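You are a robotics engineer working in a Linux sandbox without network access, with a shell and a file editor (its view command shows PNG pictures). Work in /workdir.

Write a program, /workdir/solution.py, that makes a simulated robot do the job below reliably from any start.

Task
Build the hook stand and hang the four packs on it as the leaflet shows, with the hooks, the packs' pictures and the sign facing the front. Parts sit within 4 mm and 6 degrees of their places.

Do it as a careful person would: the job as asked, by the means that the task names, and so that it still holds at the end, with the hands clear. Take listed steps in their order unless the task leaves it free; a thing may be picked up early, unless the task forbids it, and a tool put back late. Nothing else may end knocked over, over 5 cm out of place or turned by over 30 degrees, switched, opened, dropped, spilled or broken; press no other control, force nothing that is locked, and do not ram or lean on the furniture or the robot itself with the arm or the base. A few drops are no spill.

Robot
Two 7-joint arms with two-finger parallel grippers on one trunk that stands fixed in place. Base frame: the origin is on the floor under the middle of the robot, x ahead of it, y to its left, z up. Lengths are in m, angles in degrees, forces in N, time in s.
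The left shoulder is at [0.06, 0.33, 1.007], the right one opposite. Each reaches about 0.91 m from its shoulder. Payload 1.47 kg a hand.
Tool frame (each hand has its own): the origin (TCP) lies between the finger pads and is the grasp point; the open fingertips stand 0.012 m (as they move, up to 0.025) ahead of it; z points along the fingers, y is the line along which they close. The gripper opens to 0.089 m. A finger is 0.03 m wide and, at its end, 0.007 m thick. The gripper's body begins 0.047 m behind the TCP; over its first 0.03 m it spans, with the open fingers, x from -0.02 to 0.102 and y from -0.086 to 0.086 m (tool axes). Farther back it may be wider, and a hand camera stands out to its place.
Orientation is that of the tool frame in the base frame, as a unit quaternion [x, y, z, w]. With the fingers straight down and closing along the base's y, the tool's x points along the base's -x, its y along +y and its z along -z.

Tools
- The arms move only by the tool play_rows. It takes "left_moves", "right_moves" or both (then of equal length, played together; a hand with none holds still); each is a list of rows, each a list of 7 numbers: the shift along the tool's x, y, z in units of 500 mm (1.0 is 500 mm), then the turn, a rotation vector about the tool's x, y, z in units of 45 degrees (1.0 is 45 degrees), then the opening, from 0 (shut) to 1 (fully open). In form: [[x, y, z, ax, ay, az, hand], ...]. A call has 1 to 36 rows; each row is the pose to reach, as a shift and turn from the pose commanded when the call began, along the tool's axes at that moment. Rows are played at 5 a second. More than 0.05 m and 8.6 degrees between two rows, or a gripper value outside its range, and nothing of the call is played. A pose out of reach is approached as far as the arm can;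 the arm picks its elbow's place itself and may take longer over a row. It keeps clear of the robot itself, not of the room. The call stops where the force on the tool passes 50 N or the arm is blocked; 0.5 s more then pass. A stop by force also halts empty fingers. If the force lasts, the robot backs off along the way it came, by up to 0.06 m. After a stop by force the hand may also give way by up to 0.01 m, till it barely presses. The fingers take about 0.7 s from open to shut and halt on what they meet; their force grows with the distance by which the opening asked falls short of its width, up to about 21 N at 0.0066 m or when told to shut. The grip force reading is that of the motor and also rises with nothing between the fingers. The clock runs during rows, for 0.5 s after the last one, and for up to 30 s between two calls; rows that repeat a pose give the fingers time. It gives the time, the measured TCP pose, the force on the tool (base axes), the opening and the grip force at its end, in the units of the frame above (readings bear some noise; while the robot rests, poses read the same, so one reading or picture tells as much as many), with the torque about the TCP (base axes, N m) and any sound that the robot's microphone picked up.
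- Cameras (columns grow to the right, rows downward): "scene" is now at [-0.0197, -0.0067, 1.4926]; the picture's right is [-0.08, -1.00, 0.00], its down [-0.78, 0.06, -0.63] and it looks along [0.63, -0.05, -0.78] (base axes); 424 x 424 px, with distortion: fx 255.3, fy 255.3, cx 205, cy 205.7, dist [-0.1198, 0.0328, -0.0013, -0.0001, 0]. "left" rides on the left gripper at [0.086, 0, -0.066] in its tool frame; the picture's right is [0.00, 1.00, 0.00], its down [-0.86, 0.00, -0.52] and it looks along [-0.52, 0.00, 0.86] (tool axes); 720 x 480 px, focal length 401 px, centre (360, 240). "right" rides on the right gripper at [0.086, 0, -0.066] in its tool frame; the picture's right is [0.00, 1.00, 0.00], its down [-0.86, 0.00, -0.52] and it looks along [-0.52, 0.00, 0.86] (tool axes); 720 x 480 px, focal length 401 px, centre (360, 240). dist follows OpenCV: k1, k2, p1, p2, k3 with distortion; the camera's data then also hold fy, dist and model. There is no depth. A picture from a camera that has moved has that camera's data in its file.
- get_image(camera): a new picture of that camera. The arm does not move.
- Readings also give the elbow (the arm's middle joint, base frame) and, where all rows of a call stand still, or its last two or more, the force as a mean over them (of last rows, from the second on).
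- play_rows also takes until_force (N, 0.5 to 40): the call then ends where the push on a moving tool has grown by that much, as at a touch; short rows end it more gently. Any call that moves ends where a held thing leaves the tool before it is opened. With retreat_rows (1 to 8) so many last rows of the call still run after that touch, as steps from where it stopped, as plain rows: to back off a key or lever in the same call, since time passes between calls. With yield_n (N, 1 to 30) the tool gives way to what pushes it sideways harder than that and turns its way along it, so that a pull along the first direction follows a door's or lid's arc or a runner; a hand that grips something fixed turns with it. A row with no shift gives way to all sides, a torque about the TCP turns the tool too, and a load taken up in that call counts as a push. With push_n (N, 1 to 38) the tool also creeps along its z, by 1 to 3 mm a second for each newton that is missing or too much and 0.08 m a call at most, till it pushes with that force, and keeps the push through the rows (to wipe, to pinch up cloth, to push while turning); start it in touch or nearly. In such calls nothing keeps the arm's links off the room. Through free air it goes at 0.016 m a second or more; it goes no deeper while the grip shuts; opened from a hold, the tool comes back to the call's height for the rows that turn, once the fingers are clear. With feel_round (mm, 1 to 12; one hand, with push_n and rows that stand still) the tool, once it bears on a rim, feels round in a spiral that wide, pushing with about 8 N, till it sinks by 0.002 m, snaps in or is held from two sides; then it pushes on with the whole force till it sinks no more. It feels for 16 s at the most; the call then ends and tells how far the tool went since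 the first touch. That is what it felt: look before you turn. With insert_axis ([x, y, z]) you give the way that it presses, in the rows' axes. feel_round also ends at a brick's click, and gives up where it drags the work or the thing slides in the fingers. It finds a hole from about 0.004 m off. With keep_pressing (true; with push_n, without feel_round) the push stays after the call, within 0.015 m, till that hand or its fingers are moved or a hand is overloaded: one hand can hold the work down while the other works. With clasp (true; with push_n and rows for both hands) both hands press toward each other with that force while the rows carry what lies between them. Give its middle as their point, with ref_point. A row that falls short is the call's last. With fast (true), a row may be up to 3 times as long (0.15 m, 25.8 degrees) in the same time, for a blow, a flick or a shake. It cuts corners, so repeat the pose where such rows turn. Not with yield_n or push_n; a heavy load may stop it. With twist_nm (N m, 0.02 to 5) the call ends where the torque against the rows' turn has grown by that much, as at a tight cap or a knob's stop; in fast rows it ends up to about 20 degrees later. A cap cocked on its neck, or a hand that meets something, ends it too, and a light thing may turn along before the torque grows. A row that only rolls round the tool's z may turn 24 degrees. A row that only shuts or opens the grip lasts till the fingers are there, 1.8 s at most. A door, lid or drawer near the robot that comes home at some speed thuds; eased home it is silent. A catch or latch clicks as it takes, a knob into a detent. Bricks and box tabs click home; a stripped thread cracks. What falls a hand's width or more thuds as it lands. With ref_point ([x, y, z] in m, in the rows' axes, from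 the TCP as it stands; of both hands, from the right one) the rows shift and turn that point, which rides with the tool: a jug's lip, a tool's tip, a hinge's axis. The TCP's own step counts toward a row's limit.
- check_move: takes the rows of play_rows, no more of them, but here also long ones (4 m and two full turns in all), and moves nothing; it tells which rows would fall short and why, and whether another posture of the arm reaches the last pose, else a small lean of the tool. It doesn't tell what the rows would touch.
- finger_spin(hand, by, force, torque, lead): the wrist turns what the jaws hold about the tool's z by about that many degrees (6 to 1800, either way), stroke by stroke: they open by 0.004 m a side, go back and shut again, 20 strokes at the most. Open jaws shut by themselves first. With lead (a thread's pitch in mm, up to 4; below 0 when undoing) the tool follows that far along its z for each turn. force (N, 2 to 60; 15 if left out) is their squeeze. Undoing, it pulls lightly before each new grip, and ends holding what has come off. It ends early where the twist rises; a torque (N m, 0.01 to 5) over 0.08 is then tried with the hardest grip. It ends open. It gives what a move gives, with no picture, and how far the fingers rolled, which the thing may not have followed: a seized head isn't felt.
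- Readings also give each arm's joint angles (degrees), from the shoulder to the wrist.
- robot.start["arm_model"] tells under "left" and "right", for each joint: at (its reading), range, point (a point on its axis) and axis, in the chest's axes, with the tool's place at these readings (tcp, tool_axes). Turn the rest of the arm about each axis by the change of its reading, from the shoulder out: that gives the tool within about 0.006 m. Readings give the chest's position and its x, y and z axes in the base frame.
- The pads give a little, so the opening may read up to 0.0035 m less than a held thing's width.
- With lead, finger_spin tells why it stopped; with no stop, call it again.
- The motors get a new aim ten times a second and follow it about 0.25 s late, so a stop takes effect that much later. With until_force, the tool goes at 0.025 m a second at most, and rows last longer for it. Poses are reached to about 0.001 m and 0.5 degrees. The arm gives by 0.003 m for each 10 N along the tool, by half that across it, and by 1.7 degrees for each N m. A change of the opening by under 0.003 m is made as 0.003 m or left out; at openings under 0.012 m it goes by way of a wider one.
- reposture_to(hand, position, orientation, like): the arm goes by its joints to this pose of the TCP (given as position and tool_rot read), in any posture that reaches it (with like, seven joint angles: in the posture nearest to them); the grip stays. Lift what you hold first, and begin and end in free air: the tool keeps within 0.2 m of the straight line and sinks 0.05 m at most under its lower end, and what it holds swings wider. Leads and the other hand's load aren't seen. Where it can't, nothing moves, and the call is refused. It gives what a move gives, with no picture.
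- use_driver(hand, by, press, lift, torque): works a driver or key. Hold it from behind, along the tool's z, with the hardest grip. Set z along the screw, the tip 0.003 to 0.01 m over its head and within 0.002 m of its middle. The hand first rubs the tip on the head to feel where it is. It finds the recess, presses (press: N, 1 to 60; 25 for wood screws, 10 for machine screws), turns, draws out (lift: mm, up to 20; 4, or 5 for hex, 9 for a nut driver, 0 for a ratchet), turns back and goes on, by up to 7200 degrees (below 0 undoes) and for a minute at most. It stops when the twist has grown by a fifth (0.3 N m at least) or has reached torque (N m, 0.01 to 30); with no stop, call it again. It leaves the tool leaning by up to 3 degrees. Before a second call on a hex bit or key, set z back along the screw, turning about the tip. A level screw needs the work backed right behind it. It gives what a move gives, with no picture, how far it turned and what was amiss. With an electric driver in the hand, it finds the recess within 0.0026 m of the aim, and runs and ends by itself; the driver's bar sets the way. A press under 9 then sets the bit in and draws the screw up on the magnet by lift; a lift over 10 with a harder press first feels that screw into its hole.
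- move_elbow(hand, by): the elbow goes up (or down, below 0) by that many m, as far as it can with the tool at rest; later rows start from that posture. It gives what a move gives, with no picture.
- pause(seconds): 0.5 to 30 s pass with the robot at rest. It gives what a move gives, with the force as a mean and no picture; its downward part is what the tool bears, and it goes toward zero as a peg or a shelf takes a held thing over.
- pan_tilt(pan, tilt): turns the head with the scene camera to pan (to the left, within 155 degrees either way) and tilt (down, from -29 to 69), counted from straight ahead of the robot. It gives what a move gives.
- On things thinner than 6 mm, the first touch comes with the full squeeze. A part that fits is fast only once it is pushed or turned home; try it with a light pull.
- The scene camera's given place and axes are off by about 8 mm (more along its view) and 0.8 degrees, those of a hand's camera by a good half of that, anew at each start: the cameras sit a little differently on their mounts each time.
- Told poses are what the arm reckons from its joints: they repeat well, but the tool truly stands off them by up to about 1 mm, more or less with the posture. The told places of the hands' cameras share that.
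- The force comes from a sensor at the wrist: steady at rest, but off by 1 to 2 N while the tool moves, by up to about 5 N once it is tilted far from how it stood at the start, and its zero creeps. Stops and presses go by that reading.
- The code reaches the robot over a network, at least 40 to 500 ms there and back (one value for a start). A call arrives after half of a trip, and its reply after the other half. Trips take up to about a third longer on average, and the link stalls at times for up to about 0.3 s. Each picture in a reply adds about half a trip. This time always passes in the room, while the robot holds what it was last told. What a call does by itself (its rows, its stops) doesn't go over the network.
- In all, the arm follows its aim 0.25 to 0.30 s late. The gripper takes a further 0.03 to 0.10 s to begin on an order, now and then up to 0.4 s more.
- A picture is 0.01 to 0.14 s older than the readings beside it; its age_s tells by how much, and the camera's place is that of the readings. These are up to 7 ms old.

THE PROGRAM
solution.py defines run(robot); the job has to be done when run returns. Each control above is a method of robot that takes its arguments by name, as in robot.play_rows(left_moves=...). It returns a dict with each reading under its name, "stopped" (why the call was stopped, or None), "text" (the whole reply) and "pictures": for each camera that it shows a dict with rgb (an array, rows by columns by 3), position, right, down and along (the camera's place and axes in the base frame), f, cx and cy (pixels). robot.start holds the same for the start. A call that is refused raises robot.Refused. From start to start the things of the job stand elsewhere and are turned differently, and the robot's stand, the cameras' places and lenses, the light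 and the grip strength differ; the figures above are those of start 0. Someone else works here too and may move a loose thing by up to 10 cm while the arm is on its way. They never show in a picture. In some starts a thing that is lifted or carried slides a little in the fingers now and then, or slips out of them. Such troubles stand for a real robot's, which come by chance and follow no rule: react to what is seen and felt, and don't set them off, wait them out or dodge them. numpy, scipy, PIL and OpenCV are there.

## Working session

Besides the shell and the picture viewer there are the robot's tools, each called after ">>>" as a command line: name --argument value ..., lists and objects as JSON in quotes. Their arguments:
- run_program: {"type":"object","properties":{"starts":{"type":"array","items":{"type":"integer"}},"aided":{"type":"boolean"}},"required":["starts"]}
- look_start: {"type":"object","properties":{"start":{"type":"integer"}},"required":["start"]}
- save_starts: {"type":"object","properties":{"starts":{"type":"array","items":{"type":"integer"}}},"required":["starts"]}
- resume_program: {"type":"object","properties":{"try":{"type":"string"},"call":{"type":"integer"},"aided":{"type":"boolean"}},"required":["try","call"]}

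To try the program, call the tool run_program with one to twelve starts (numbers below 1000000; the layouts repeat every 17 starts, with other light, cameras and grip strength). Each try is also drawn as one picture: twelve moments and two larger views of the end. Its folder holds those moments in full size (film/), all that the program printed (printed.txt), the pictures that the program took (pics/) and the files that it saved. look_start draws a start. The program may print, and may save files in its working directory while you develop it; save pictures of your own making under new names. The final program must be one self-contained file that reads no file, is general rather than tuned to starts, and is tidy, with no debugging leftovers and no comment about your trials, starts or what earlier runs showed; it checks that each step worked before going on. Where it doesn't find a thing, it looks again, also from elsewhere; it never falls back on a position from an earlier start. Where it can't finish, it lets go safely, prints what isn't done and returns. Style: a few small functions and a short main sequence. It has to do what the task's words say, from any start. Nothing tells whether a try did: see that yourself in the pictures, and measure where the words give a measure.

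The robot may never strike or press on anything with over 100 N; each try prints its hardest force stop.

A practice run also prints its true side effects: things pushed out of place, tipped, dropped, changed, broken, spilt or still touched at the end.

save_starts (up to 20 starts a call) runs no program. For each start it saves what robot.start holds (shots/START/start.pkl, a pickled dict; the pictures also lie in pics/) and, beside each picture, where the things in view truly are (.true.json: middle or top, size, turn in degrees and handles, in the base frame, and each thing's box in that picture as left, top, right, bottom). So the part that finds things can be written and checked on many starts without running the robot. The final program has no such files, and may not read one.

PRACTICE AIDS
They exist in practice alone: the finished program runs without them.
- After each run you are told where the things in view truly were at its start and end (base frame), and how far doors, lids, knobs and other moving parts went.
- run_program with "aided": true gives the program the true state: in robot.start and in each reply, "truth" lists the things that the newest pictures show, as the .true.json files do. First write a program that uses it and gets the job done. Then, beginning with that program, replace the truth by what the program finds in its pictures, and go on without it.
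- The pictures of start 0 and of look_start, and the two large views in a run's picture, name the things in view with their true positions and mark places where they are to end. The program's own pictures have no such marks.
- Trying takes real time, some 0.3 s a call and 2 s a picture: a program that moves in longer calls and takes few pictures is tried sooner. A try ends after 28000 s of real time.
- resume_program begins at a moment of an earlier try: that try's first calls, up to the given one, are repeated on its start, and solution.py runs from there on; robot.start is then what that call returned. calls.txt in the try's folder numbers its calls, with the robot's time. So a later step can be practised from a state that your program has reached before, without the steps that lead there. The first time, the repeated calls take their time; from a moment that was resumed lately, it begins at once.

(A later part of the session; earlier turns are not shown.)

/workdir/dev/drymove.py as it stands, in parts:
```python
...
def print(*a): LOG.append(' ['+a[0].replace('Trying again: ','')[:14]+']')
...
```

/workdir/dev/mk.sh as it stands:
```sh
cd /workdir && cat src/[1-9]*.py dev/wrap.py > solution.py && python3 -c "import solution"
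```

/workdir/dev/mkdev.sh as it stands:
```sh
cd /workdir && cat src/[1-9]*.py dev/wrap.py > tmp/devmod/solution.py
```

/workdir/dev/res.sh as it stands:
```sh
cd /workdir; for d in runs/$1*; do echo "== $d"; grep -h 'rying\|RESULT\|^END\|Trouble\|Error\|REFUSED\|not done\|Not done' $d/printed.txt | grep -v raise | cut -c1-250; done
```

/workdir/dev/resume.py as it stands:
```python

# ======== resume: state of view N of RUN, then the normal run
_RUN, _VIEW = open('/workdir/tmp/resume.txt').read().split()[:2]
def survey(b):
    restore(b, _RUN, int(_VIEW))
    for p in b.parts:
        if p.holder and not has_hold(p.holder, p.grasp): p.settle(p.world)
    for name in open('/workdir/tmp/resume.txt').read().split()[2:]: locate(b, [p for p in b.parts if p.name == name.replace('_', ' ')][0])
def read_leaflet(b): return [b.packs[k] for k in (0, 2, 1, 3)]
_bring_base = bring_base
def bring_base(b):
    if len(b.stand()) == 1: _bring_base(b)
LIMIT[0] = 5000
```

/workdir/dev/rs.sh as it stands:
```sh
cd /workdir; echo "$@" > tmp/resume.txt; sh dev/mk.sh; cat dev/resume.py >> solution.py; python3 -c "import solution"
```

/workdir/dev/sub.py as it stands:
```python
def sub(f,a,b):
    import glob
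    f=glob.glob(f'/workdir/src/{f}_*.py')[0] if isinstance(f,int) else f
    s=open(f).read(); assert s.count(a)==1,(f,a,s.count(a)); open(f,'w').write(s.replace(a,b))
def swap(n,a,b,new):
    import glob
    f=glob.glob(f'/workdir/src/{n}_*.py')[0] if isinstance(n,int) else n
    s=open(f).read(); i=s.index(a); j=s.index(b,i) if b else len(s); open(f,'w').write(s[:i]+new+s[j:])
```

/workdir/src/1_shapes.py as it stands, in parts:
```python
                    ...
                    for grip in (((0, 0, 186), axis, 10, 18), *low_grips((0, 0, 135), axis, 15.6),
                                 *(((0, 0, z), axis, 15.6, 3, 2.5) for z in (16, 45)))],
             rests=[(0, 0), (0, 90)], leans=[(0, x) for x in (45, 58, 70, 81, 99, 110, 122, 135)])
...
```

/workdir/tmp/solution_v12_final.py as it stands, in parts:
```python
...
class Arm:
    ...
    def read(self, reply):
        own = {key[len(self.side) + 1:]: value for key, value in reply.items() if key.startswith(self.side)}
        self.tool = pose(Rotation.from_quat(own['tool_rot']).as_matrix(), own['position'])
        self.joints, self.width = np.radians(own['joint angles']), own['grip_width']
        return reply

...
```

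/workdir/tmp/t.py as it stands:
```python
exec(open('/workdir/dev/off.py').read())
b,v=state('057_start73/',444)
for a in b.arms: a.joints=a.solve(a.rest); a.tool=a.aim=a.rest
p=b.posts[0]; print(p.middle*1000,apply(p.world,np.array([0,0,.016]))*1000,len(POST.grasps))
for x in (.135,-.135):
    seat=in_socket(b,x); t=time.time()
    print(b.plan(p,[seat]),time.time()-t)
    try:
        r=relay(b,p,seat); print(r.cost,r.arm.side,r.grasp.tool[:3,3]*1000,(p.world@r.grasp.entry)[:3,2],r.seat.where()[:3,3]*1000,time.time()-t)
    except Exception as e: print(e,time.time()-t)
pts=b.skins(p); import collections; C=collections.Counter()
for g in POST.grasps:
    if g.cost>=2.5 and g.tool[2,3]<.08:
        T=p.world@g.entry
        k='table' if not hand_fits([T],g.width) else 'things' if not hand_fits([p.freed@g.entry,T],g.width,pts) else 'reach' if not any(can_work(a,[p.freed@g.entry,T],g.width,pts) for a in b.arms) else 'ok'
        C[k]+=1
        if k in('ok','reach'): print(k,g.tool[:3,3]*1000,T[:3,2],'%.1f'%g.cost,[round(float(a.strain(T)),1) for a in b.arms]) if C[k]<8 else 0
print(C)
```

```bash
cd /workdir && cat > tmp/e.py <<'E'
exec(open('dev/sub.py').read())
sub(1,"*(((0, 0, z), axis, 15.6, 3, 2.5) for z in (16, 45)))]","*(((0, 0, 18), axis, 15.6, past, 2.5) for past in (3, -2, -7)))]")
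E
python3 tmp/e.py; sh dev/mkdev.sh; OMP_NUM_THREADS=1 timeout 500 python3 tmp/t.py | grep -v '^reach'; cat dev/dryfall.py
```

```text
[848.9 200.1 758.2] [780.5 150.9 769.2] 3880
None 0.16797447204589844
3.7637567523703606 left [ 0.  24.5 -2.6] [ 0.4  0.3 -0.8] [549.4 378.2 747.8] 23.507551670074463
None 0.16288042068481445
3.7637567523703606 left [ 0.  24.5 -2.6] [ 0.4  0.3 -0.8] [549.4 378.2 747.8] 21.393266677856445
ok [ 0.  20.7  0.7] [ 0.4  0.3 -0.8] 2.5 [0.5, 7.2]
ok [ 0.  20.7  0.7] [ 0.3  0.4 -0.8] 3.3 [1.1, 7.3]
ok [ 0.  20.7  0.7] [ 0.4  0.3 -0.8] 2.5 [0.5, 7.2]
ok [ 0.  20.7  0.7] [ 0.3  0.4 -0.8] 3.3 [1.1, 7.4]
ok [ 0.  27.7  2. ] [ 0.3  0.2 -0.9] 3.0 [0.6, 7.2]
ok [ 0.  27.7  2. ] [ 0.4  0.1 -0.9] 3.8 [0.3, 7.2]
ok [ 0.  27.7  2. ] [ 0.3  0.2 -0.9] 3.0 [0.6, 7.4]
Counter({'table': 1132, 'things': 256, 'reach': 16, 'ok': 16})
exec(open('/workdir/dev/dry.py').read().split("if __name__")[0])
i=int(sys.argv[1]); KINDS=sys.argv[2].split(','); REP=int(sys.argv[3]); rng=np.random.default_rng(i); _place=place; DONE=set()
def save(b): return [(p.pose,p.holder,p.support) for p in b.parts],[(a.joints,a.tool,a.aim,a.width,a.opening) for a in b.arms]
def load(b,S):
    for p,s in zip(b.parts,S[0]): p.pose,p.holder,p.support=s
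    for a,s in zip(b.arms,S[1]): a.joints,a.tool,a.aim,a.width,a.opening=s
def locate(b,p):
    if p.shape is HOOK and not p.support:
        W=p.pose; r=max(p.shape.rests[:1] if W[2,2]>.55 else p.shape.rests[1:3] if abs(W[2,0])>.6 else p.shape.rests,key=lambda r:r[2,:3]@W[2,:3]); M=W@inv(r)
        T=turn('z',np.degrees(np.arctan2(M[1,0]-M[0,1],M[0,0]+M[1,1])))@r; p.pose=shift(*(p.middle-apply(T,p.shape.middle))[:2])@T; LOG.append('>%d'%[k for k,q in enumerate(p.shape.rests) if q is r][0])
def place(b,p,seat):
    kind=[k for k in('post','bar','hook','pack','sign') if k in p.name][0]
    if kind in KINDS and kind not in DONE and (kind in('bar','sign') or rng.random()<.5 or sum(kind in q.name for q in b.todo)==1):
        DONE.add(kind); S=save(b); a0,a1=p.middle,apply(seat.at(0),p.shape.middle)
        for r,rest in list(enumerate(p.shape.rests))*REP:
            for _ in range(999):
                xy=(a0+(a1-a0)*rng.random()+rng.normal(0,.05,3))[:2]; yaw=rng.integers(360); T=turn('z',yaw)@rest; T=shift(*(xy-apply(T,p.shape.middle)[:2]))@T
                for q in(b.base,b.board):
                    if box_distance(q.shape.boxes[:1],apply(inv(q.pose),np.array([[*xy,TABLE+.001]])))[0]<0: T=shift(z=q.shape.boxes[0,2,1]+.0002)@T
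                sk=apply(T,p.shape.skin)
                if b.on_table(sk,0).all() and all(box_distance(q.shape.boxes,apply(inv(q.world),sk)).min()>0 for q in b.parts if q is not p): break
            p.settle(T); LOG.clear(); t=time.time()
            try: _place(b,p,seat); res='ok'
            except Exception as e: res='FAIL '+str(e)[14:50]; pickle.dump(dict(parts=[(p.name,p.pose,p.holder and p.holder.side,p.support and p.support.name,p.grasp and tuple(p.grasp)) for p in b.parts],arms=[(a.joints,a.tool,a.width,a.opening) for a in b.arms]),open(f'/workdir/tmp/state{i}{kind}{r}.pkl','wb'))
            _p(i,kind,'rest',r,np.int32(xy*1000),yaw,''.join(LOG).replace('.','').replace('sss','').replace(p.name.split()[0][:4]+':',''),res,'%.0fs'%(time.time()-t),flush=True); load(b,S)
        if DONE==set(KINDS): sys.exit()
    _place(b,p,seat)
r=R(); r.start=pickle.load(open(f'/workdir/shots/{i}/start.pkl','rb')); TR=truth(i); run(r)
```

```bash
cd /workdir && sh dev/rs.sh 057_start73 171 post_1; sed -n 171,172p runs/057_start73/calls.txt
```

```text
171 361.4 s get_image
172 392.8 s play_rows
```

>>> resume_program --try "057_start73" --call 171 --aided true

```text
start 73: the program ran to its end; ended at 1127 s after 505 calls; force stops 0; side effects: none; picture: runs/058_start73/film.png
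truly, at the start (base frame, m): stand base middle [0.744, -0.132, 0.765], turned 99.0 degrees; stand post middle [0.754, 0.279, 0.853], turned -66.0 degrees; stand post middle [0.791, 0.197, 0.853], turned -66.0 degrees; cross bar middle [0.575, -0.186, 0.753], turned -84.0 degrees; display hook middle [0.646, 0.26, 0.78], turned -66.0 degrees; display hook middle [0.666, 0.216, 0.78], turned -66.0 degrees; display hook middle [0.686, 0.172, 0.78], turned -66.0 degrees; display hook middle [0.706, 0.129, 0.78], turned -66.0 degrees; hair tie pack middle [0.733, -0.49, 0.788], turned -50.0 degrees; dental floss pack middle [0.681, -0.363, 0.788], turned -106.0 degrees; plaster pack middle [0.562, -0.383, 0.788], turned -87.0 degrees; lip balm pack middle [0.791, -0.385, 0.788], turned -105.0 degrees; offer sign middle [0.487, -0.107, 0.769], turned 80.0 degrees; parts board middle [0.717, 0.213, 0.765], turned -66.0 degrees
truly, at the end (base frame, m): stand base middle [0.562, -0.102, 0.765], turned 97.0 degrees; stand post middle [0.55, -0.24, 0.849], turned -173.0 degrees; stand post middle [0.516, 0.028, 0.849], turned -83.0 degrees; cross bar middle [0.534, -0.106, 0.921], turned -83.0 degrees; display hook middle [0.552, -0.003, 0.919], turned 97.0 degrees; display hook middle [0.56, -0.068, 0.919], turned 97.0 degrees; display hook middle [0.568, -0.134, 0.919], turned 97.0 degrees; display hook middle [0.577, -0.201, 0.919], turned 97.0 degrees; hair tie pack middle [0.584, -0.2, 0.874], turned 97.0 degrees; dental floss pack middle [0.575, -0.133, 0.874], turned 97.0 degrees; plaster pack middle [0.565, -0.068, 0.874], turned 97.0 degrees; lip balm pack middle [0.556, -0.002, 0.874], turned 97.0 degrees; offer sign middle [0.535, -0.105, 0.959], turned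 97.0 degrees
```

```bash
cd /workdir && sh dev/res.sh 058 | cut -c1-150; cat tmp/mv_base.txt | tail -n +9 | cut -c1-170; cat > dev/final.sh <<'E'
cd /workdir && cat src/[1-9]*.py > solution.py && python3 - <<'P'
import ast,re,time
s=open('solution.py').read(); t=ast.parse(s)
print('lines',s.count('\n'),'long',[i+1 for i,l in enumerate(s.split('\n')) if len(l)>120])
names={n.name for n in ast.walk(t) if isinstance(n,(ast.FunctionDef,ast.ClassDef))}|{x.id for n in t.body if isinstance(n,ast.Assign) for x in ast.walk(n.targets[0]) if isinstance(x,ast.Name)}|{a.asname or a.name for n in t.body if isinstance(n,(ast.Import,ast.ImportFrom)) for a in n.names}
print('unused',[n for n in names if len(re.findall(r'\b'+n+r'\b',s))<2],'io',re.findall(r'open\(|pickle|truth|imwrite',s))
t=time.time(); import solution; print('import %.1fs'%(time.time()-t))
P
E
sh dev/final.sh; cp solution.py tmp/solution_v13_final.py
```

```text
== runs/058_start73
  REFUSED reposture_to it found no way there; nothing moved
  REFUSED reposture_to it found no way there; nothing moved
  REFUSED reposture_to it found no way there; nothing moved
RESULT OK post 0,-1,0/0/1 post 0,-1,0/0/1 bar 0,-2,0/0/2 hook -1,-2,-1/0/4 hook 0,-1,-1/0/4 hook 1,-2,-1/0/4 hook 0,-2,-1/0/4 pack -1,-1,-2/0/1 pack 1
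END calls 671 real 669 cpu 74
8 base TOTAL 0 8
9 base TOTAL 0 3
10 base TOTAL 0 10
11 base TOTAL 0 4
12 base TOTAL 0 8
13 base 0.1 30 [825 -65]  TOW1150 red:r0 gree:r0 purp:r10 [no hand gets a] TOW1150 [no hand gets a] TOW1150 [no hand gets a] TOW1150 [n FAIL  not be put in its place 278s
13 base TOTAL 1 8
lines 1815 long []
unused ['run'] io []
import 1.4s
```

>>> run_program --starts '[148,149,150,151,152,153,154,155,156,157,158,159]'

```text
start 148: the program ran to its end; ended at 849 s after 477 calls; force stops 0; side effects: none; picture: runs/059_start148/film.png
truly, at the start (base frame, m): stand base middle [0.695, -0.008, 0.765], turned -175.0 degrees; stand post middle [0.691, 0.401, 0.853], turned -62.0 degrees; stand post middle [0.733, 0.322, 0.853], turned -62.0 degrees; cross bar middle [0.441, 0.002, 0.753], turned -90.0 degrees; display hook middle [0.585, 0.375, 0.78], turned -62.0 degrees; display hook middle [0.608, 0.333, 0.78], turned -62.0 degrees; display hook middle [0.63, 0.291, 0.78], turned -62.0 degrees; display hook middle [0.653, 0.248, 0.78], turned -62.0 degrees; hair tie pack middle [0.504, -0.272, 0.788], turned -102.0 degrees; dental floss pack middle [0.572, -0.163, 0.788], turned -82.0 degrees; plaster pack middle [0.66, -0.295, 0.788], turned -118.0 degrees; lip balm pack middle [0.799, -0.328, 0.788], turned 38.0 degrees; offer sign middle [0.487, 0.039, 0.769], turned 86.0 degrees
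truly, at the end (base frame, m): stand base middle [0.632, 0.058, 0.765], turned -145.0 degrees; stand post middle [0.76, 0.112, 0.849], turned -55.0 degrees; stand post middle [0.539, -0.043, 0.849], turned -145.0 degrees; cross bar middle [0.649, 0.035, 0.921], turned -145.0 degrees; display hook middle [0.55, 0.003, 0.919], turned -145.0 degrees; display hook middle [0.604, 0.041, 0.919], turned -145.0 degrees; display hook middle [0.658, 0.078, 0.919], turned -145.0 degrees; display hook middle [0.713, 0.117, 0.919], turned -145.0 degrees; hair tie pack middle [0.709, 0.122, 0.875], turned -145.0 degrees; dental floss pack middle [0.654, 0.084, 0.875], turned -145.0 degrees; plaster pack middle [0.601, 0.045, 0.875], turned -145.0 degrees; lip balm pack middle [0.546, 0.009, 0.875], turned -145.0 degrees; offer sign middle [0.648, 0.035, 0.959], turned -145.0 degrees

start 149: the program ran to its end; ended at 817 s after 508 calls; force stops 0; side effects: none; picture: runs/059_start149/film.png
truly, at the start (base frame, m): stand base middle [0.739, -0.115, 0.765], turned -90.0 degrees; stand post middle [0.679, 0.297, 0.853], turned -66.0 degrees; stand post middle [0.716, 0.215, 0.853], turned -66.0 degrees; cross bar middle [0.546, -0.114, 0.753], turned -103.0 degrees; display hook middle [0.572, 0.279, 0.78], turned -66.0 degrees; display hook middle [0.592, 0.235, 0.78], turned -66.0 degrees; display hook middle [0.611, 0.192, 0.78], turned -66.0 degrees; display hook middle [0.63, 0.148, 0.78], turned -66.0 degrees; hair tie pack middle [0.654, -0.346, 0.788], turned -85.0 degrees; dental floss pack middle [0.601, -0.355, 0.788], turned -90.0 degrees; plaster pack middle [0.535, -0.311, 0.788], turned -117.0 degrees; lip balm pack middle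 [0.715, -0.332, 0.788], turned -50.0 degrees; offer sign middle [0.453, -0.153, 0.769], turned -82.0 degrees; parts board middle [0.643, 0.232, 0.765], turned -66.0 degrees
truly, at the end (base frame, m): stand base middle [0.504, -0.078, 0.765], turned -88.0 degrees; stand post middle [0.528, 0.058, 0.849], turned -88.0 degrees; stand post middle [0.539, -0.212, 0.849], turned -88.0 degrees; cross bar middle [0.533, -0.077, 0.921], turned -88.0 degrees; display hook middle [0.507, -0.177, 0.919], turned -88.0 degrees; display hook middle [0.504, -0.112, 0.919], turned -88.0 degrees; display hook middle [0.501, -0.046, 0.919], turned -88.0 degrees; display hook middle [0.498, 0.02, 0.919], turned -88.0 degrees; hair tie pack middle [0.492, 0.019, 0.874], turned -88.0 degrees; dental floss pack middle [0.494, -0.046, 0.874], turned -88.0 degrees; plaster pack middle [0.498, -0.113, 0.874], turned -88.0 degrees; lip balm pack middle [0.502, -0.178, 0.874], turned -88.0 degrees; offer sign middle [0.532, -0.077, 0.959], turned -88.0 degrees

start 150: the program ran to its end; ended at 671 s after 433 calls; force stops 0; side effects: none; picture: runs/059_start150/film.png
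truly, at the start (base frame, m): stand base middle [0.688, 0.024, 0.765], turned -32.0 degrees; stand post middle [0.652, 0.407, 0.853], turned -58.0 degrees; stand post middle [0.699, 0.33, 0.853], turned -58.0 degrees; cross bar middle [0.46, -0.028, 0.753], turned -88.0 degrees; display hook middle [0.548, 0.375, 0.78], turned -58.0 degrees; display hook middle [0.573, 0.334, 0.78], turned -58.0 degrees; display hook middle [0.598, 0.293, 0.78], turned -58.0 degrees; display hook middle [0.623, 0.252, 0.78], turned -58.0 degrees; hair tie pack middle [0.421, -0.334, 0.788], turned -54.0 degrees; dental floss pack middle [0.578, -0.234, 0.788], turned -124.0 degrees; plaster pack middle [0.551, -0.311, 0.788], turned -87.0 degrees; lip balm pack middle [0.685, -0.283, 0.788], turned -88.0 degrees; offer sign middle [0.399, 0.167, 0.769], turned 85.0 degrees; parts board middle [0.624, 0.337, 0.765], turned -58.0 degrees
truly, at the end (base frame, m): stand base middle [0.601, -0.006, 0.765], turned -26.0 degrees; stand post middle [0.492, 0.08, 0.849], turned -26.0 degrees; stand post middle [0.735, -0.038, 0.849], turned -26.0 degrees; cross bar middle [0.614, 0.02, 0.921], turned -26.0 degrees; display hook middle [0.69, -0.051, 0.919], turned -26.0 degrees; display hook middle [0.629, -0.021, 0.919], turned -26.0 degrees; display hook middle [0.571, 0.007, 0.919], turned -26.0 degrees; display hook middle [0.512, 0.036, 0.919], turned -26.0 degrees; hair tie pack middle [0.509, 0.03, 0.874], turned -26.0 degrees; dental floss pack middle [0.568, 0.002, 0.874], turned -26.0 degrees; plaster pack middle [0.626, -0.027, 0.874], turned -26.0 degrees; lip balm pack middle [0.687, -0.056, 0.874], turned -26.0 degrees; offer sign middle [0.614, 0.019, 0.959], turned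 -26.0 degrees

start 151: the program ran to its end; ended at 848 s after 492 calls; force stops 0; side effects: none; picture: runs/059_start151/film.png
truly, at the start (base frame, m): stand base middle [0.761, 0.05, 0.765], turned 37.0 degrees; stand post middle [0.73, 0.295, 0.853], turned -87.0 degrees; cross bar middle [0.541, 0.07, 0.753], turned -85.0 degrees; display hook middle [0.619, 0.407, 0.78], turned -87.0 degrees; display hook middle [0.622, 0.359, 0.78], turned -87.0 degrees; display hook middle [0.624, 0.311, 0.78], turned -87.0 degrees; display hook middle [0.626, 0.263, 0.78], turned -87.0 degrees; hair tie pack middle [0.559, -0.412, 0.788], turned 96.0 degrees; dental floss pack middle [0.727, -0.26, 0.788], turned -77.0 degrees; plaster pack middle [0.676, -0.325, 0.788], turned -82.0 degrees; lip balm pack middle [0.719, -0.409, 0.788], turned -120.0 degrees; offer sign middle [0.45, 0.093, 0.769], turned -76.0 degrees; parts board middle [0.668, 0.337, 0.765], turned -87.0 degrees
truly, at the end (base frame, m): stand base middle [0.564, 0.026, 0.765], turned 6.0 degrees; stand post middle [0.426, 0.042, 0.849], turned -84.0 degrees; stand post middle [0.695, 0.068, 0.849], turned -84.0 degrees; cross bar middle [0.561, 0.054, 0.921], turned 6.0 degrees; display hook middle [0.663, 0.034, 0.919], turned 6.0 degrees; display hook middle [0.597, 0.027, 0.919], turned 6.0 degrees; display hook middle [0.532, 0.021, 0.919], turned 6.0 degrees; display hook middle [0.465, 0.014, 0.919], turned 6.0 degrees; hair tie pack middle [0.465, 0.006, 0.875], turned 5.0 degrees; dental floss pack middle [0.533, 0.014, 0.874], turned 6.0 degrees; plaster pack middle [0.596, 0.021, 0.874], turned 6.0 degrees; lip balm pack middle [0.664, 0.029, 0.874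], turned 7.0 degrees; offer sign middle [0.561, 0.053, 0.959], turned 6.0 degrees
Trying again: no hand gets at the socket.

start 152: the program ran to its end; ended at 844 s after 499 calls; force stops 0; side effects: none; picture: runs/059_start152/film.png
truly, at the start (base frame, m): stand base middle [0.71, 0.088, 0.765], turned -74.0 degrees; stand post middle [0.805, 0.44, 0.853], turned -94.0 degrees; stand post middle [0.799, 0.351, 0.853], turned -94.0 degrees; cross bar middle [0.574, 0.126, 0.753], turned -92.0 degrees; display hook middle [0.702, 0.474, 0.78], turned -94.0 degrees; display hook middle [0.699, 0.426, 0.78], turned -94.0 degrees; display hook middle [0.696, 0.378, 0.78], turned -94.0 degrees; display hook middle [0.693, 0.33, 0.78], turned -94.0 degrees; hair tie pack middle [0.715, -0.319, 0.788], turned 59.0 degrees; dental floss pack middle [0.666, -0.194, 0.788], turned -64.0 degrees; plaster pack middle [0.566, -0.145, 0.788], turned -133.0 degrees; lip balm pack middle [0.763, -0.204, 0.788], turned -92.0 degrees; offer sign middle [0.483, 0.007, 0.769], turned 97.0 degrees
truly, at the end (base frame, m): stand base middle [0.6, 0.148, 0.765], turned -59.0 degrees; stand post middle [0.556, 0.279, 0.849], turned -59.0 degrees; stand post middle [0.695, 0.047, 0.849], turned -149.0 degrees; cross bar middle [0.625, 0.162, 0.921], turned -59.0 degrees; display hook middle [0.649, 0.063, 0.919], turned -59.0 degrees; display hook middle [0.615, 0.119, 0.919], turned -59.0 degrees; display hook middle [0.581, 0.176, 0.919], turned -59.0 degrees; display hook middle [0.547, 0.233, 0.919], turned -59.0 degrees; hair tie pack middle [0.544, 0.23, 0.874], turned -59.0 degrees; dental floss pack middle [0.576, 0.173, 0.874], turned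 -59.0 degrees; plaster pack middle [0.609, 0.116, 0.874], turned -59.0 degrees; lip balm pack middle [0.643, 0.059, 0.874], turned -59.0 degrees; offer sign middle [0.624, 0.163, 0.959], turned -59.0 degrees
Trying again: the base is not where it was.
Trying again: the green pack has slipped out of the fingers.

start 153: the program ran to its end; ended at 863 s after 535 calls; force stops 0; side effects: none; picture: runs/059_start153/film.png
truly, at the start (base frame, m): stand base middle [0.814, -0.133, 0.765], turned 122.0 degrees; stand post middle [0.625, 0.32, 0.853], turned -61.0 degrees; stand post middle [0.668, 0.241, 0.853], turned -61.0 degrees; cross bar middle [0.615, -0.059, 0.753], turned 80.0 degrees; display hook middle [0.519, 0.294, 0.78], turned -61.0 degrees; display hook middle [0.542, 0.251, 0.78], turned -61.0 degrees; display hook middle [0.565, 0.209, 0.78], turned -61.0 degrees; display hook middle [0.588, 0.167, 0.78], turned -61.0 degrees; hair tie pack middle [0.586, -0.497, 0.788], turned -73.0 degrees; dental floss pack middle [0.639, -0.285, 0.788], turned 177.0 degrees; plaster pack middle [0.553, -0.254, 0.788], turned -78.0 degrees; lip balm pack middle [0.663, -0.476, 0.788], turned -167.0 degrees; offer sign middle [0.503, -0.126, 0.769], turned 89.0 degrees; parts board middle [0.594, 0.252, 0.765], turned -61.0 degrees
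truly, at the end (base frame, m): stand base middle [0.579, -0.094, 0.765], turned 100.0 degrees; stand post middle [0.574, -0.232, 0.849], turned -80.0 degrees; stand post middle [0.526, 0.033, 0.849], turned -80.0 degrees; cross bar middle [0.551, -0.099, 0.921], turned -80.0 degrees; display hook middle [0.563, 0.003, 0.919], turned 100.0 degrees; display hook middle [0.575, -0.062, 0.919], turned 100.0 degrees; display hook middle [0.587, -0.127, 0.919], turned 100.0 degrees; display hook middle [0.599, -0.191, 0.919], turned 100.0 degrees; hair tie pack middle [0.606, -0.189, 0.874], turned 100.0 degrees; dental floss pack middle [0.593, -0.125, 0.874], turned 100.0 degrees; plaster pack middle [0.583, -0.061, 0.874], turned 100.0 degrees; lip balm pack middle [0.57, 0.004, 0.874], turned 101.0 degrees; offer sign middle [0.551, -0.099, 0.959], turned 100.0 degrees

start 154: the program ran to its end; ended at 831 s after 443 calls; force stops 0; side effects: none; picture: runs/059_start154/film.png
truly, at the start (base frame, m): stand base middle [0.672, 0.102, 0.765], turned -67.0 degrees; stand post middle [0.629, 0.533, 0.853], turned -68.0 degrees; stand post middle [0.663, 0.45, 0.853], turned -68.0 degrees; cross bar middle [0.516, 0.104, 0.753], turned -94.0 degrees; display hook middle [0.522, 0.519, 0.78], turned -68.0 degrees; display hook middle [0.54, 0.474, 0.78], turned -68.0 degrees; display hook middle [0.558, 0.43, 0.78], turned -68.0 degrees; display hook middle [0.576, 0.385, 0.78], turned -68.0 degrees; hair tie pack middle [0.527, -0.164, 0.788], turned -85.0 degrees; dental floss pack middle [0.744, -0.161, 0.788], turned -128.0 degrees; plaster pack middle [0.627, -0.137, 0.788], turned 34.0 degrees; lip balm pack middle [0.644,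 -0.292, 0.788], turned -47.0 degrees; offer sign middle [0.457, 0.033, 0.769], turned 91.0 degrees; parts board middle [0.591, 0.469, 0.765], turned -68.0 degrees
truly, at the end (base frame, m): stand base middle [0.62, 0.149, 0.765], turned -54.0 degrees; stand post middle [0.564, 0.275, 0.849], turned -54.0 degrees; stand post middle [0.723, 0.057, 0.849], turned -54.0 degrees; cross bar middle [0.643, 0.165, 0.921], turned -54.0 degrees; display hook middle [0.677, 0.068, 0.919], turned -54.0 degrees; display hook middle [0.638, 0.122, 0.919], turned -54.0 degrees; display hook middle [0.599, 0.175, 0.919], turned -54.0 degrees; display hook middle [0.56, 0.228, 0.919], turned -54.0 degrees; hair tie pack middle [0.553, 0.223, 0.874], turned -54.0 degrees; dental floss pack middle [0.594, 0.172, 0.874], turned -54.0 degrees; plaster pack middle [0.632, 0.118, 0.874], turned -54.0 degrees; lip balm pack middle [0.671, 0.063, 0.874], turned -54.0 degrees; offer sign middle [0.643, 0.166, 0.959], turned -54.0 degrees

start 155: the program ran to its end; ended at 962 s after 581 calls; force stops 0; side effects: hk sign on the floor; picture: runs/059_start155/film.png
truly, at the start (base frame, m): stand base middle [0.665, 0.017, 0.765], turned -106.0 degrees; stand post middle [0.748, 0.406, 0.853], turned -66.0 degrees; stand post middle [0.785, 0.324, 0.853], turned -66.0 degrees; cross bar middle [0.523, -0.024, 0.753], turned 91.0 degrees; display hook middle [0.641, 0.387, 0.78], turned -66.0 degrees; display hook middle [0.661, 0.344, 0.78], turned -66.0 degrees; display hook middle [0.68, 0.3, 0.78], turned -66.0 degrees; display hook middle [0.7, 0.256, 0.78], turned -66.0 degrees; hair tie pack middle [0.493, -0.312, 0.788], turned -42.0 degrees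; dental floss pack middle [0.776, -0.227, 0.788], turned -76.0 degrees; plaster pack middle [0.543, -0.207, 0.788], turned -134.0 degrees; lip balm pack middle [0.622, -0.29, 0.788], turned -68.0 degrees; offer sign middle [0.446, 0.047, 0.769], turned 80.0 degrees
truly, at the end (base frame, m): stand base middle [0.586, 0.012, 0.765], turned -107.0 degrees; stand post middle [0.654, 0.132, 0.849], turned -107.0 degrees; stand post middle [0.576, -0.126, 0.849], turned -107.0 degrees; cross bar middle [0.614, 0.003, 0.921], turned 73.0 degrees; display hook middle [0.556, -0.082, 0.919], turned -107.0 degrees; display hook middle [0.575, -0.02, 0.919], turned -107.0 degrees; display hook middle [0.594, 0.044, 0.919], turned -107.0 degrees; display hook middle [0.614, 0.107, 0.919], turned -107.0 degrees; hair tie pack middle [0.607, 0.108, 0.875], turned -107.0 degrees; dental floss pack middle [0.589, 0.046, 0.875], turned -107.0 degrees; plaster pack middle [0.568, -0.018, 0.875], turned -107.0 degrees; lip balm pack middle [0.549, -0.08, 0.875], turned -107.0 degrees; offer sign middle [0.19, 0.267, 0.009], turned 178.0 degrees
Trying again: the stand is not where it was.
Trying again: the right arm was stopped (right hand): the held thing left the tool; the commanded pose is now the measured one.
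Stopped: the sign is not to be seen. Not done: sign.

start 156: the program ran to its end; ended at 995 s after 534 calls; force stops 0; side effects: none; picture: runs/059_start156/film.png
truly, at the start (base frame, m): stand base middle [0.671, -0.057, 0.765], turned 94.0 degrees; stand post middle [0.832, 0.27, 0.853], turned -111.0 degrees; stand post middle [0.8, 0.186, 0.853], turned -111.0 degrees; cross bar middle [0.565, 0.0, 0.753], turned -90.0 degrees; display hook middle [0.744, 0.333, 0.78], turned -111.0 degrees; display hook middle [0.727, 0.288, 0.78], turned -111.0 degrees; display hook middle [0.71, 0.243, 0.78], turned -111.0 degrees; display hook middle [0.693, 0.199, 0.78], turned -111.0 degrees; hair tie pack middle [0.491, -0.237, 0.788], turned 62.0 degrees; dental floss pack middle [0.759, -0.309, 0.788], turned -100.0 degrees; plaster pack middle [0.558, -0.195, 0.788], turned -110.0 degrees; lip balm pack middle [0.762, -0.399, 0.788], turned -113.0 degrees; offer sign middle [0.484, -0.023, 0.769], turned 81.0 degrees
truly, at the end (base frame, m): stand base middle [0.55, -0.015, 0.765], turned 92.0 degrees; stand post middle [0.526, -0.151, 0.849], turned -178.0 degrees; stand post middle [0.516, 0.119, 0.849], turned -88.0 degrees; cross bar middle [0.522, -0.016, 0.921], turned -88.0 degrees; display hook middle [0.549, 0.085, 0.919], turned 92.0 degrees; display hook middle [0.551, 0.018, 0.919], turned 92.0 degrees; display hook middle [0.553, -0.047, 0.919], turned 92.0 degrees; display hook middle [0.556, -0.114, 0.919], turned 92.0 degrees; hair tie pack middle [0.562, -0.113, 0.874], turned 92.0 degrees; dental floss pack middle [0.559, -0.047, 0.874], turned 92.0 degrees; plaster pack middle [0.558, 0.019, 0.874], turned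 92.0 degrees; lip balm pack middle [0.552, 0.084, 0.874], turned 92.0 degrees; offer sign middle [0.523, -0.016, 0.959], turned 92.0 degrees
Trying again: the purple pack has slipped out of the fingers.

start 157: the program ran to its end; ended at 774 s after 476 calls; force stops 0; side effects: none; picture: runs/059_start157/film.png
truly, at the start (base frame, m): stand base middle [0.754, -0.1, 0.765], turned 105.0 degrees; stand post middle [0.572, 0.316, 0.853], turned -90.0 degrees; stand post middle [0.573, 0.226, 0.853], turned -90.0 degrees; cross bar middle [0.544, -0.12, 0.753], turned -78.0 degrees; display hook middle [0.467, 0.342, 0.78], turned -90.0 degrees; display hook middle [0.467, 0.294, 0.78], turned -90.0 degrees; display hook middle [0.467, 0.246, 0.78], turned -90.0 degrees; display hook middle [0.468, 0.198, 0.78], turned -90.0 degrees; hair tie pack middle [0.594, -0.38, 0.788], turned 106.0 degrees; dental floss pack middle [0.613, -0.27, 0.788], turned -97.0 degrees; plaster pack middle [0.543, -0.332, 0.788], turned -69.0 degrees; lip balm pack middle [0.736, -0.363, 0.788], turned -69.0 degrees; offer sign middle [0.379, -0.015, 0.769], turned -94.0 degrees; parts board middle [0.513, 0.27, 0.765], turned -90.0 degrees
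truly, at the end (base frame, m): stand base middle [0.523, -0.072, 0.765], turned 74.0 degrees; stand post middle [0.457, -0.193, 0.849], turned -106.0 degrees; stand post middle [0.533, 0.066, 0.849], turned -106.0 degrees; cross bar middle [0.495, -0.064, 0.921], turned -106.0 degrees; display hook middle [0.552, 0.023, 0.919], turned 74.0 degrees; display hook middle [0.533, -0.042, 0.919], turned 74.0 degrees; display hook middle [0.515, -0.104, 0.919], turned 74.0 degrees; display hook middle [0.497, -0.168, 0.919], turned 74.0 degrees; hair tie pack middle [0.504, -0.17, 0.875], turned 74.0 degrees; dental floss pack middle [0.522, -0.106, 0.874], turned 73.0 degrees; plaster pack middle [0.54, -0.044, 0.874], turned 73.0 degrees; lip balm pack middle [0.559, 0.02, 0.874], turned 73.0 degrees; offer sign middle [0.496, -0.063, 0.959], turned 74.0 degrees

start 158: the program ran to its end; ended at 790 s after 510 calls; force stops 0; side effects: none; picture: runs/059_start158/film.png
truly, at the start (base frame, m): stand base middle [0.744, -0.132, 0.765], turned 99.0 degrees; stand post middle [0.754, 0.279, 0.853], turned -66.0 degrees; stand post middle [0.791, 0.197, 0.853], turned -66.0 degrees; cross bar middle [0.575, -0.186, 0.753], turned -84.0 degrees; display hook middle [0.646, 0.26, 0.78], turned -66.0 degrees; display hook middle [0.666, 0.216, 0.78], turned -66.0 degrees; display hook middle [0.686, 0.172, 0.78], turned -66.0 degrees; display hook middle [0.706, 0.129, 0.78], turned -66.0 degrees; hair tie pack middle [0.733, -0.49, 0.788], turned -50.0 degrees; dental floss pack middle [0.681, -0.363, 0.788], turned -106.0 degrees; plaster pack middle [0.562, -0.383, 0.788], turned -87.0 degrees; lip balm pack middle [0.791, -0.385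, 0.788], turned -105.0 degrees; offer sign middle [0.487, -0.107, 0.769], turned 80.0 degrees
truly, at the end (base frame, m): stand base middle [0.561, -0.103, 0.765], turned 97.0 degrees; stand post middle [0.55, -0.24, 0.849], turned -173.0 degrees; stand post middle [0.515, 0.027, 0.849], turned -83.0 degrees; cross bar middle [0.533, -0.107, 0.921], turned -83.0 degrees; display hook middle [0.551, -0.006, 0.919], turned 97.0 degrees; display hook middle [0.56, -0.071, 0.919], turned 97.0 degrees; display hook middle [0.568, -0.136, 0.919], turned 97.0 degrees; display hook middle [0.576, -0.202, 0.919], turned 97.0 degrees; hair tie pack middle [0.583, -0.2, 0.875], turned 97.0 degrees; dental floss pack middle [0.575, -0.136, 0.875], turned 98.0 degrees; plaster pack middle [0.564, -0.07, 0.875], turned 97.0 degrees; lip balm pack middle [0.555, -0.005, 0.875], turned 97.0 degrees; offer sign middle [0.534, -0.105, 0.959], turned 97.0 degrees

start 159: the program ran to its end; ended at 759 s after 446 calls; force stops 0; side effects: none; picture: runs/059_start159/film.png
truly, at the start (base frame, m): stand base middle [0.645, -0.096, 0.765], turned 80.0 degrees; stand post middle [0.526, 0.31, 0.853], turned -64.0 degrees; stand post middle [0.565, 0.229, 0.853], turned -64.0 degrees; cross bar middle [0.511, -0.202, 0.753], turned -87.0 degrees; display hook middle [0.42, 0.289, 0.78], turned -64.0 degrees; display hook middle [0.44, 0.246, 0.78], turned -64.0 degrees; display hook middle [0.461, 0.203, 0.78], turned -64.0 degrees; display hook middle [0.482, 0.159, 0.78], turned -64.0 degrees; hair tie pack middle [0.447, -0.411, 0.788], turned -77.0 degrees; dental floss pack middle [0.589, -0.305, 0.788], turned -130.0 degrees; plaster pack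 middle [0.537, -0.392, 0.788], turned 158.0 degrees; lip balm pack middle [0.678, -0.365, 0.788], turned -68.0 degrees; offer sign middle [0.394, -0.144, 0.769], turned -101.0 degrees; parts board middle [0.492, 0.244, 0.765], turned -64.0 degrees
truly, at the end (base frame, m): stand base middle [0.526, -0.087, 0.765], turned 40.0 degrees; stand post middle [0.405, -0.152, 0.849], turned -50.0 degrees; stand post middle [0.61, 0.023, 0.849], turned -50.0 degrees; cross bar middle [0.508, -0.066, 0.921], turned -140.0 degrees; display hook middle [0.602, -0.025, 0.919], turned 40.0 degrees; display hook middle [0.552, -0.068, 0.919], turned 40.0 degrees; display hook middle [0.502, -0.111, 0.919], turned 40.0 degrees; display hook middle [0.452, -0.153, 0.919], turned 40.0 degrees; hair tie pack middle [0.455, -0.158, 0.874], turned 40.0 degrees; dental floss pack middle [0.506, -0.115, 0.874], turned 40.0 degrees; plaster pack middle [0.557, -0.072, 0.874], turned 41.0 degrees; lip balm pack middle [0.606, -0.029, 0.874], turned 40.0 degrees; offer sign middle [0.509, -0.066, 0.959], turned 40.0 degrees
```

```bash
cd /workdir; cat dev/pt.py dev/pm.py dev/clean.py; sed -n '440,475p' runs/059_start155/calls.txt | tr '\n' ';'
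```

```text
import sys,glob
d='/workdir/runs/'+sys.argv[1]; P=sorted(glob.glob(d+'/pics/*.png'),key=lambda f:int(f.split('/')[-1].split('_')[0])); P=[p.split('/')[-1][:-4] for p in P if '/000_' not in p]
C=[l.split() for l in open(d+'/calls.txt') if 'get_image' in l]
print(' '.join(f'{p[:p.index("_")+2]}@{c[0]}/{float(c[1]):.0f}' for p,c in zip(P,C) if float(sys.argv[2])<=float(c[1])<=float(sys.argv[3])))
import cv2,glob,sys,numpy as np
d=sys.argv[1]; ims=[]
for n in sys.argv[2:]:
    f=glob.glob(f'/workdir/runs/{d}/pics/{int(n):03d}_*.png')[0]; im=cv2.imread(f)[::-1,::-1].copy()
    if len(sys.argv)>6: im=cv2.resize(im,(480,320),interpolation=cv2.INTER_AREA)
    cv2.putText(im,f.split('/')[-1],(5,20),0,.6,(0,0,255),2); ims.append(im)
w=1 if len(ims)==1 else 2 if len(ims)<5 else 3
while len(ims)%w: ims.append(ims[0]*0)
cv2.imwrite('/workdir/tmp/a.png',np.vstack([np.hstack(ims[i:i+w]) for i in range(0,len(ims),w)]))
from off import *
import json
def pic(run,n):
    f=glob.glob(f'/workdir/runs/{run}/pics/{n:03d}_*.png')[0]; P=json.load(open(f[:-3]+'json')); P['rgb']=cv2.imread(f)[...,::-1]; return f.split('_')[-1][:-4],P
def cview(b,run,n,width=OPEN):
    side,P=pic(run,n); a=b.arms[side=='right']; a.width=width; v=View(a,P,b.parts); v.n=n; return v
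def cstate(run):
    r=R(); r.start=pickle.load(open(f'/workdir/shots/{int(run.split("start")[1])%17}/start.pkl','rb')); b=Bench(r)
    N=iter(sorted({int(f.split('/')[-1].split('_')[0]) for f in glob.glob(f'/workdir/runs/{run}/pics/*.png')})[1:])
    S.look_round=lambda b,arm,aside=0:[cview(b,run,next(N)) for _ in range(4)]
    survey(b); return b
440 660.5 s pause;441 660.5 s get_image;442 662.2 s reposture_to;443 663.2 s pause;444 663.3 s get_image;445 666.8 s reposture_to;446 667.9 s pause;447 668.0 s get_image;448 669.6 s play_rows;449 670.8 s reposture_to;450 673.7 s reposture_to;451 674.8 s reposture_to;452 675.8 s pause;453 675.9 s get_image;454 676.8 s play_rows;455 679.2 s play_rows;456 680.8 s play_rows;457 683.4 s play_rows;458 685.2 s reposture_to;459 686.6 s play_rows;460 688.2 s play_rows;461 690.0 s play_rows;462 692.5 s reposture_to;463 695.0 s reposture_to;464 697.5 s reposture_to;465 699.1 s reposture_to;466 700.2 s pause;467 700.3 s get_image;468 703.1 s reposture_to;469 704.2 s pause;470 704.2 s get_image;471 706.0 s play_rows;472 708.0 s play_rows;473 709.6 s reposture_to;474 710.6 s pause;475 710.7 s get_image;
```

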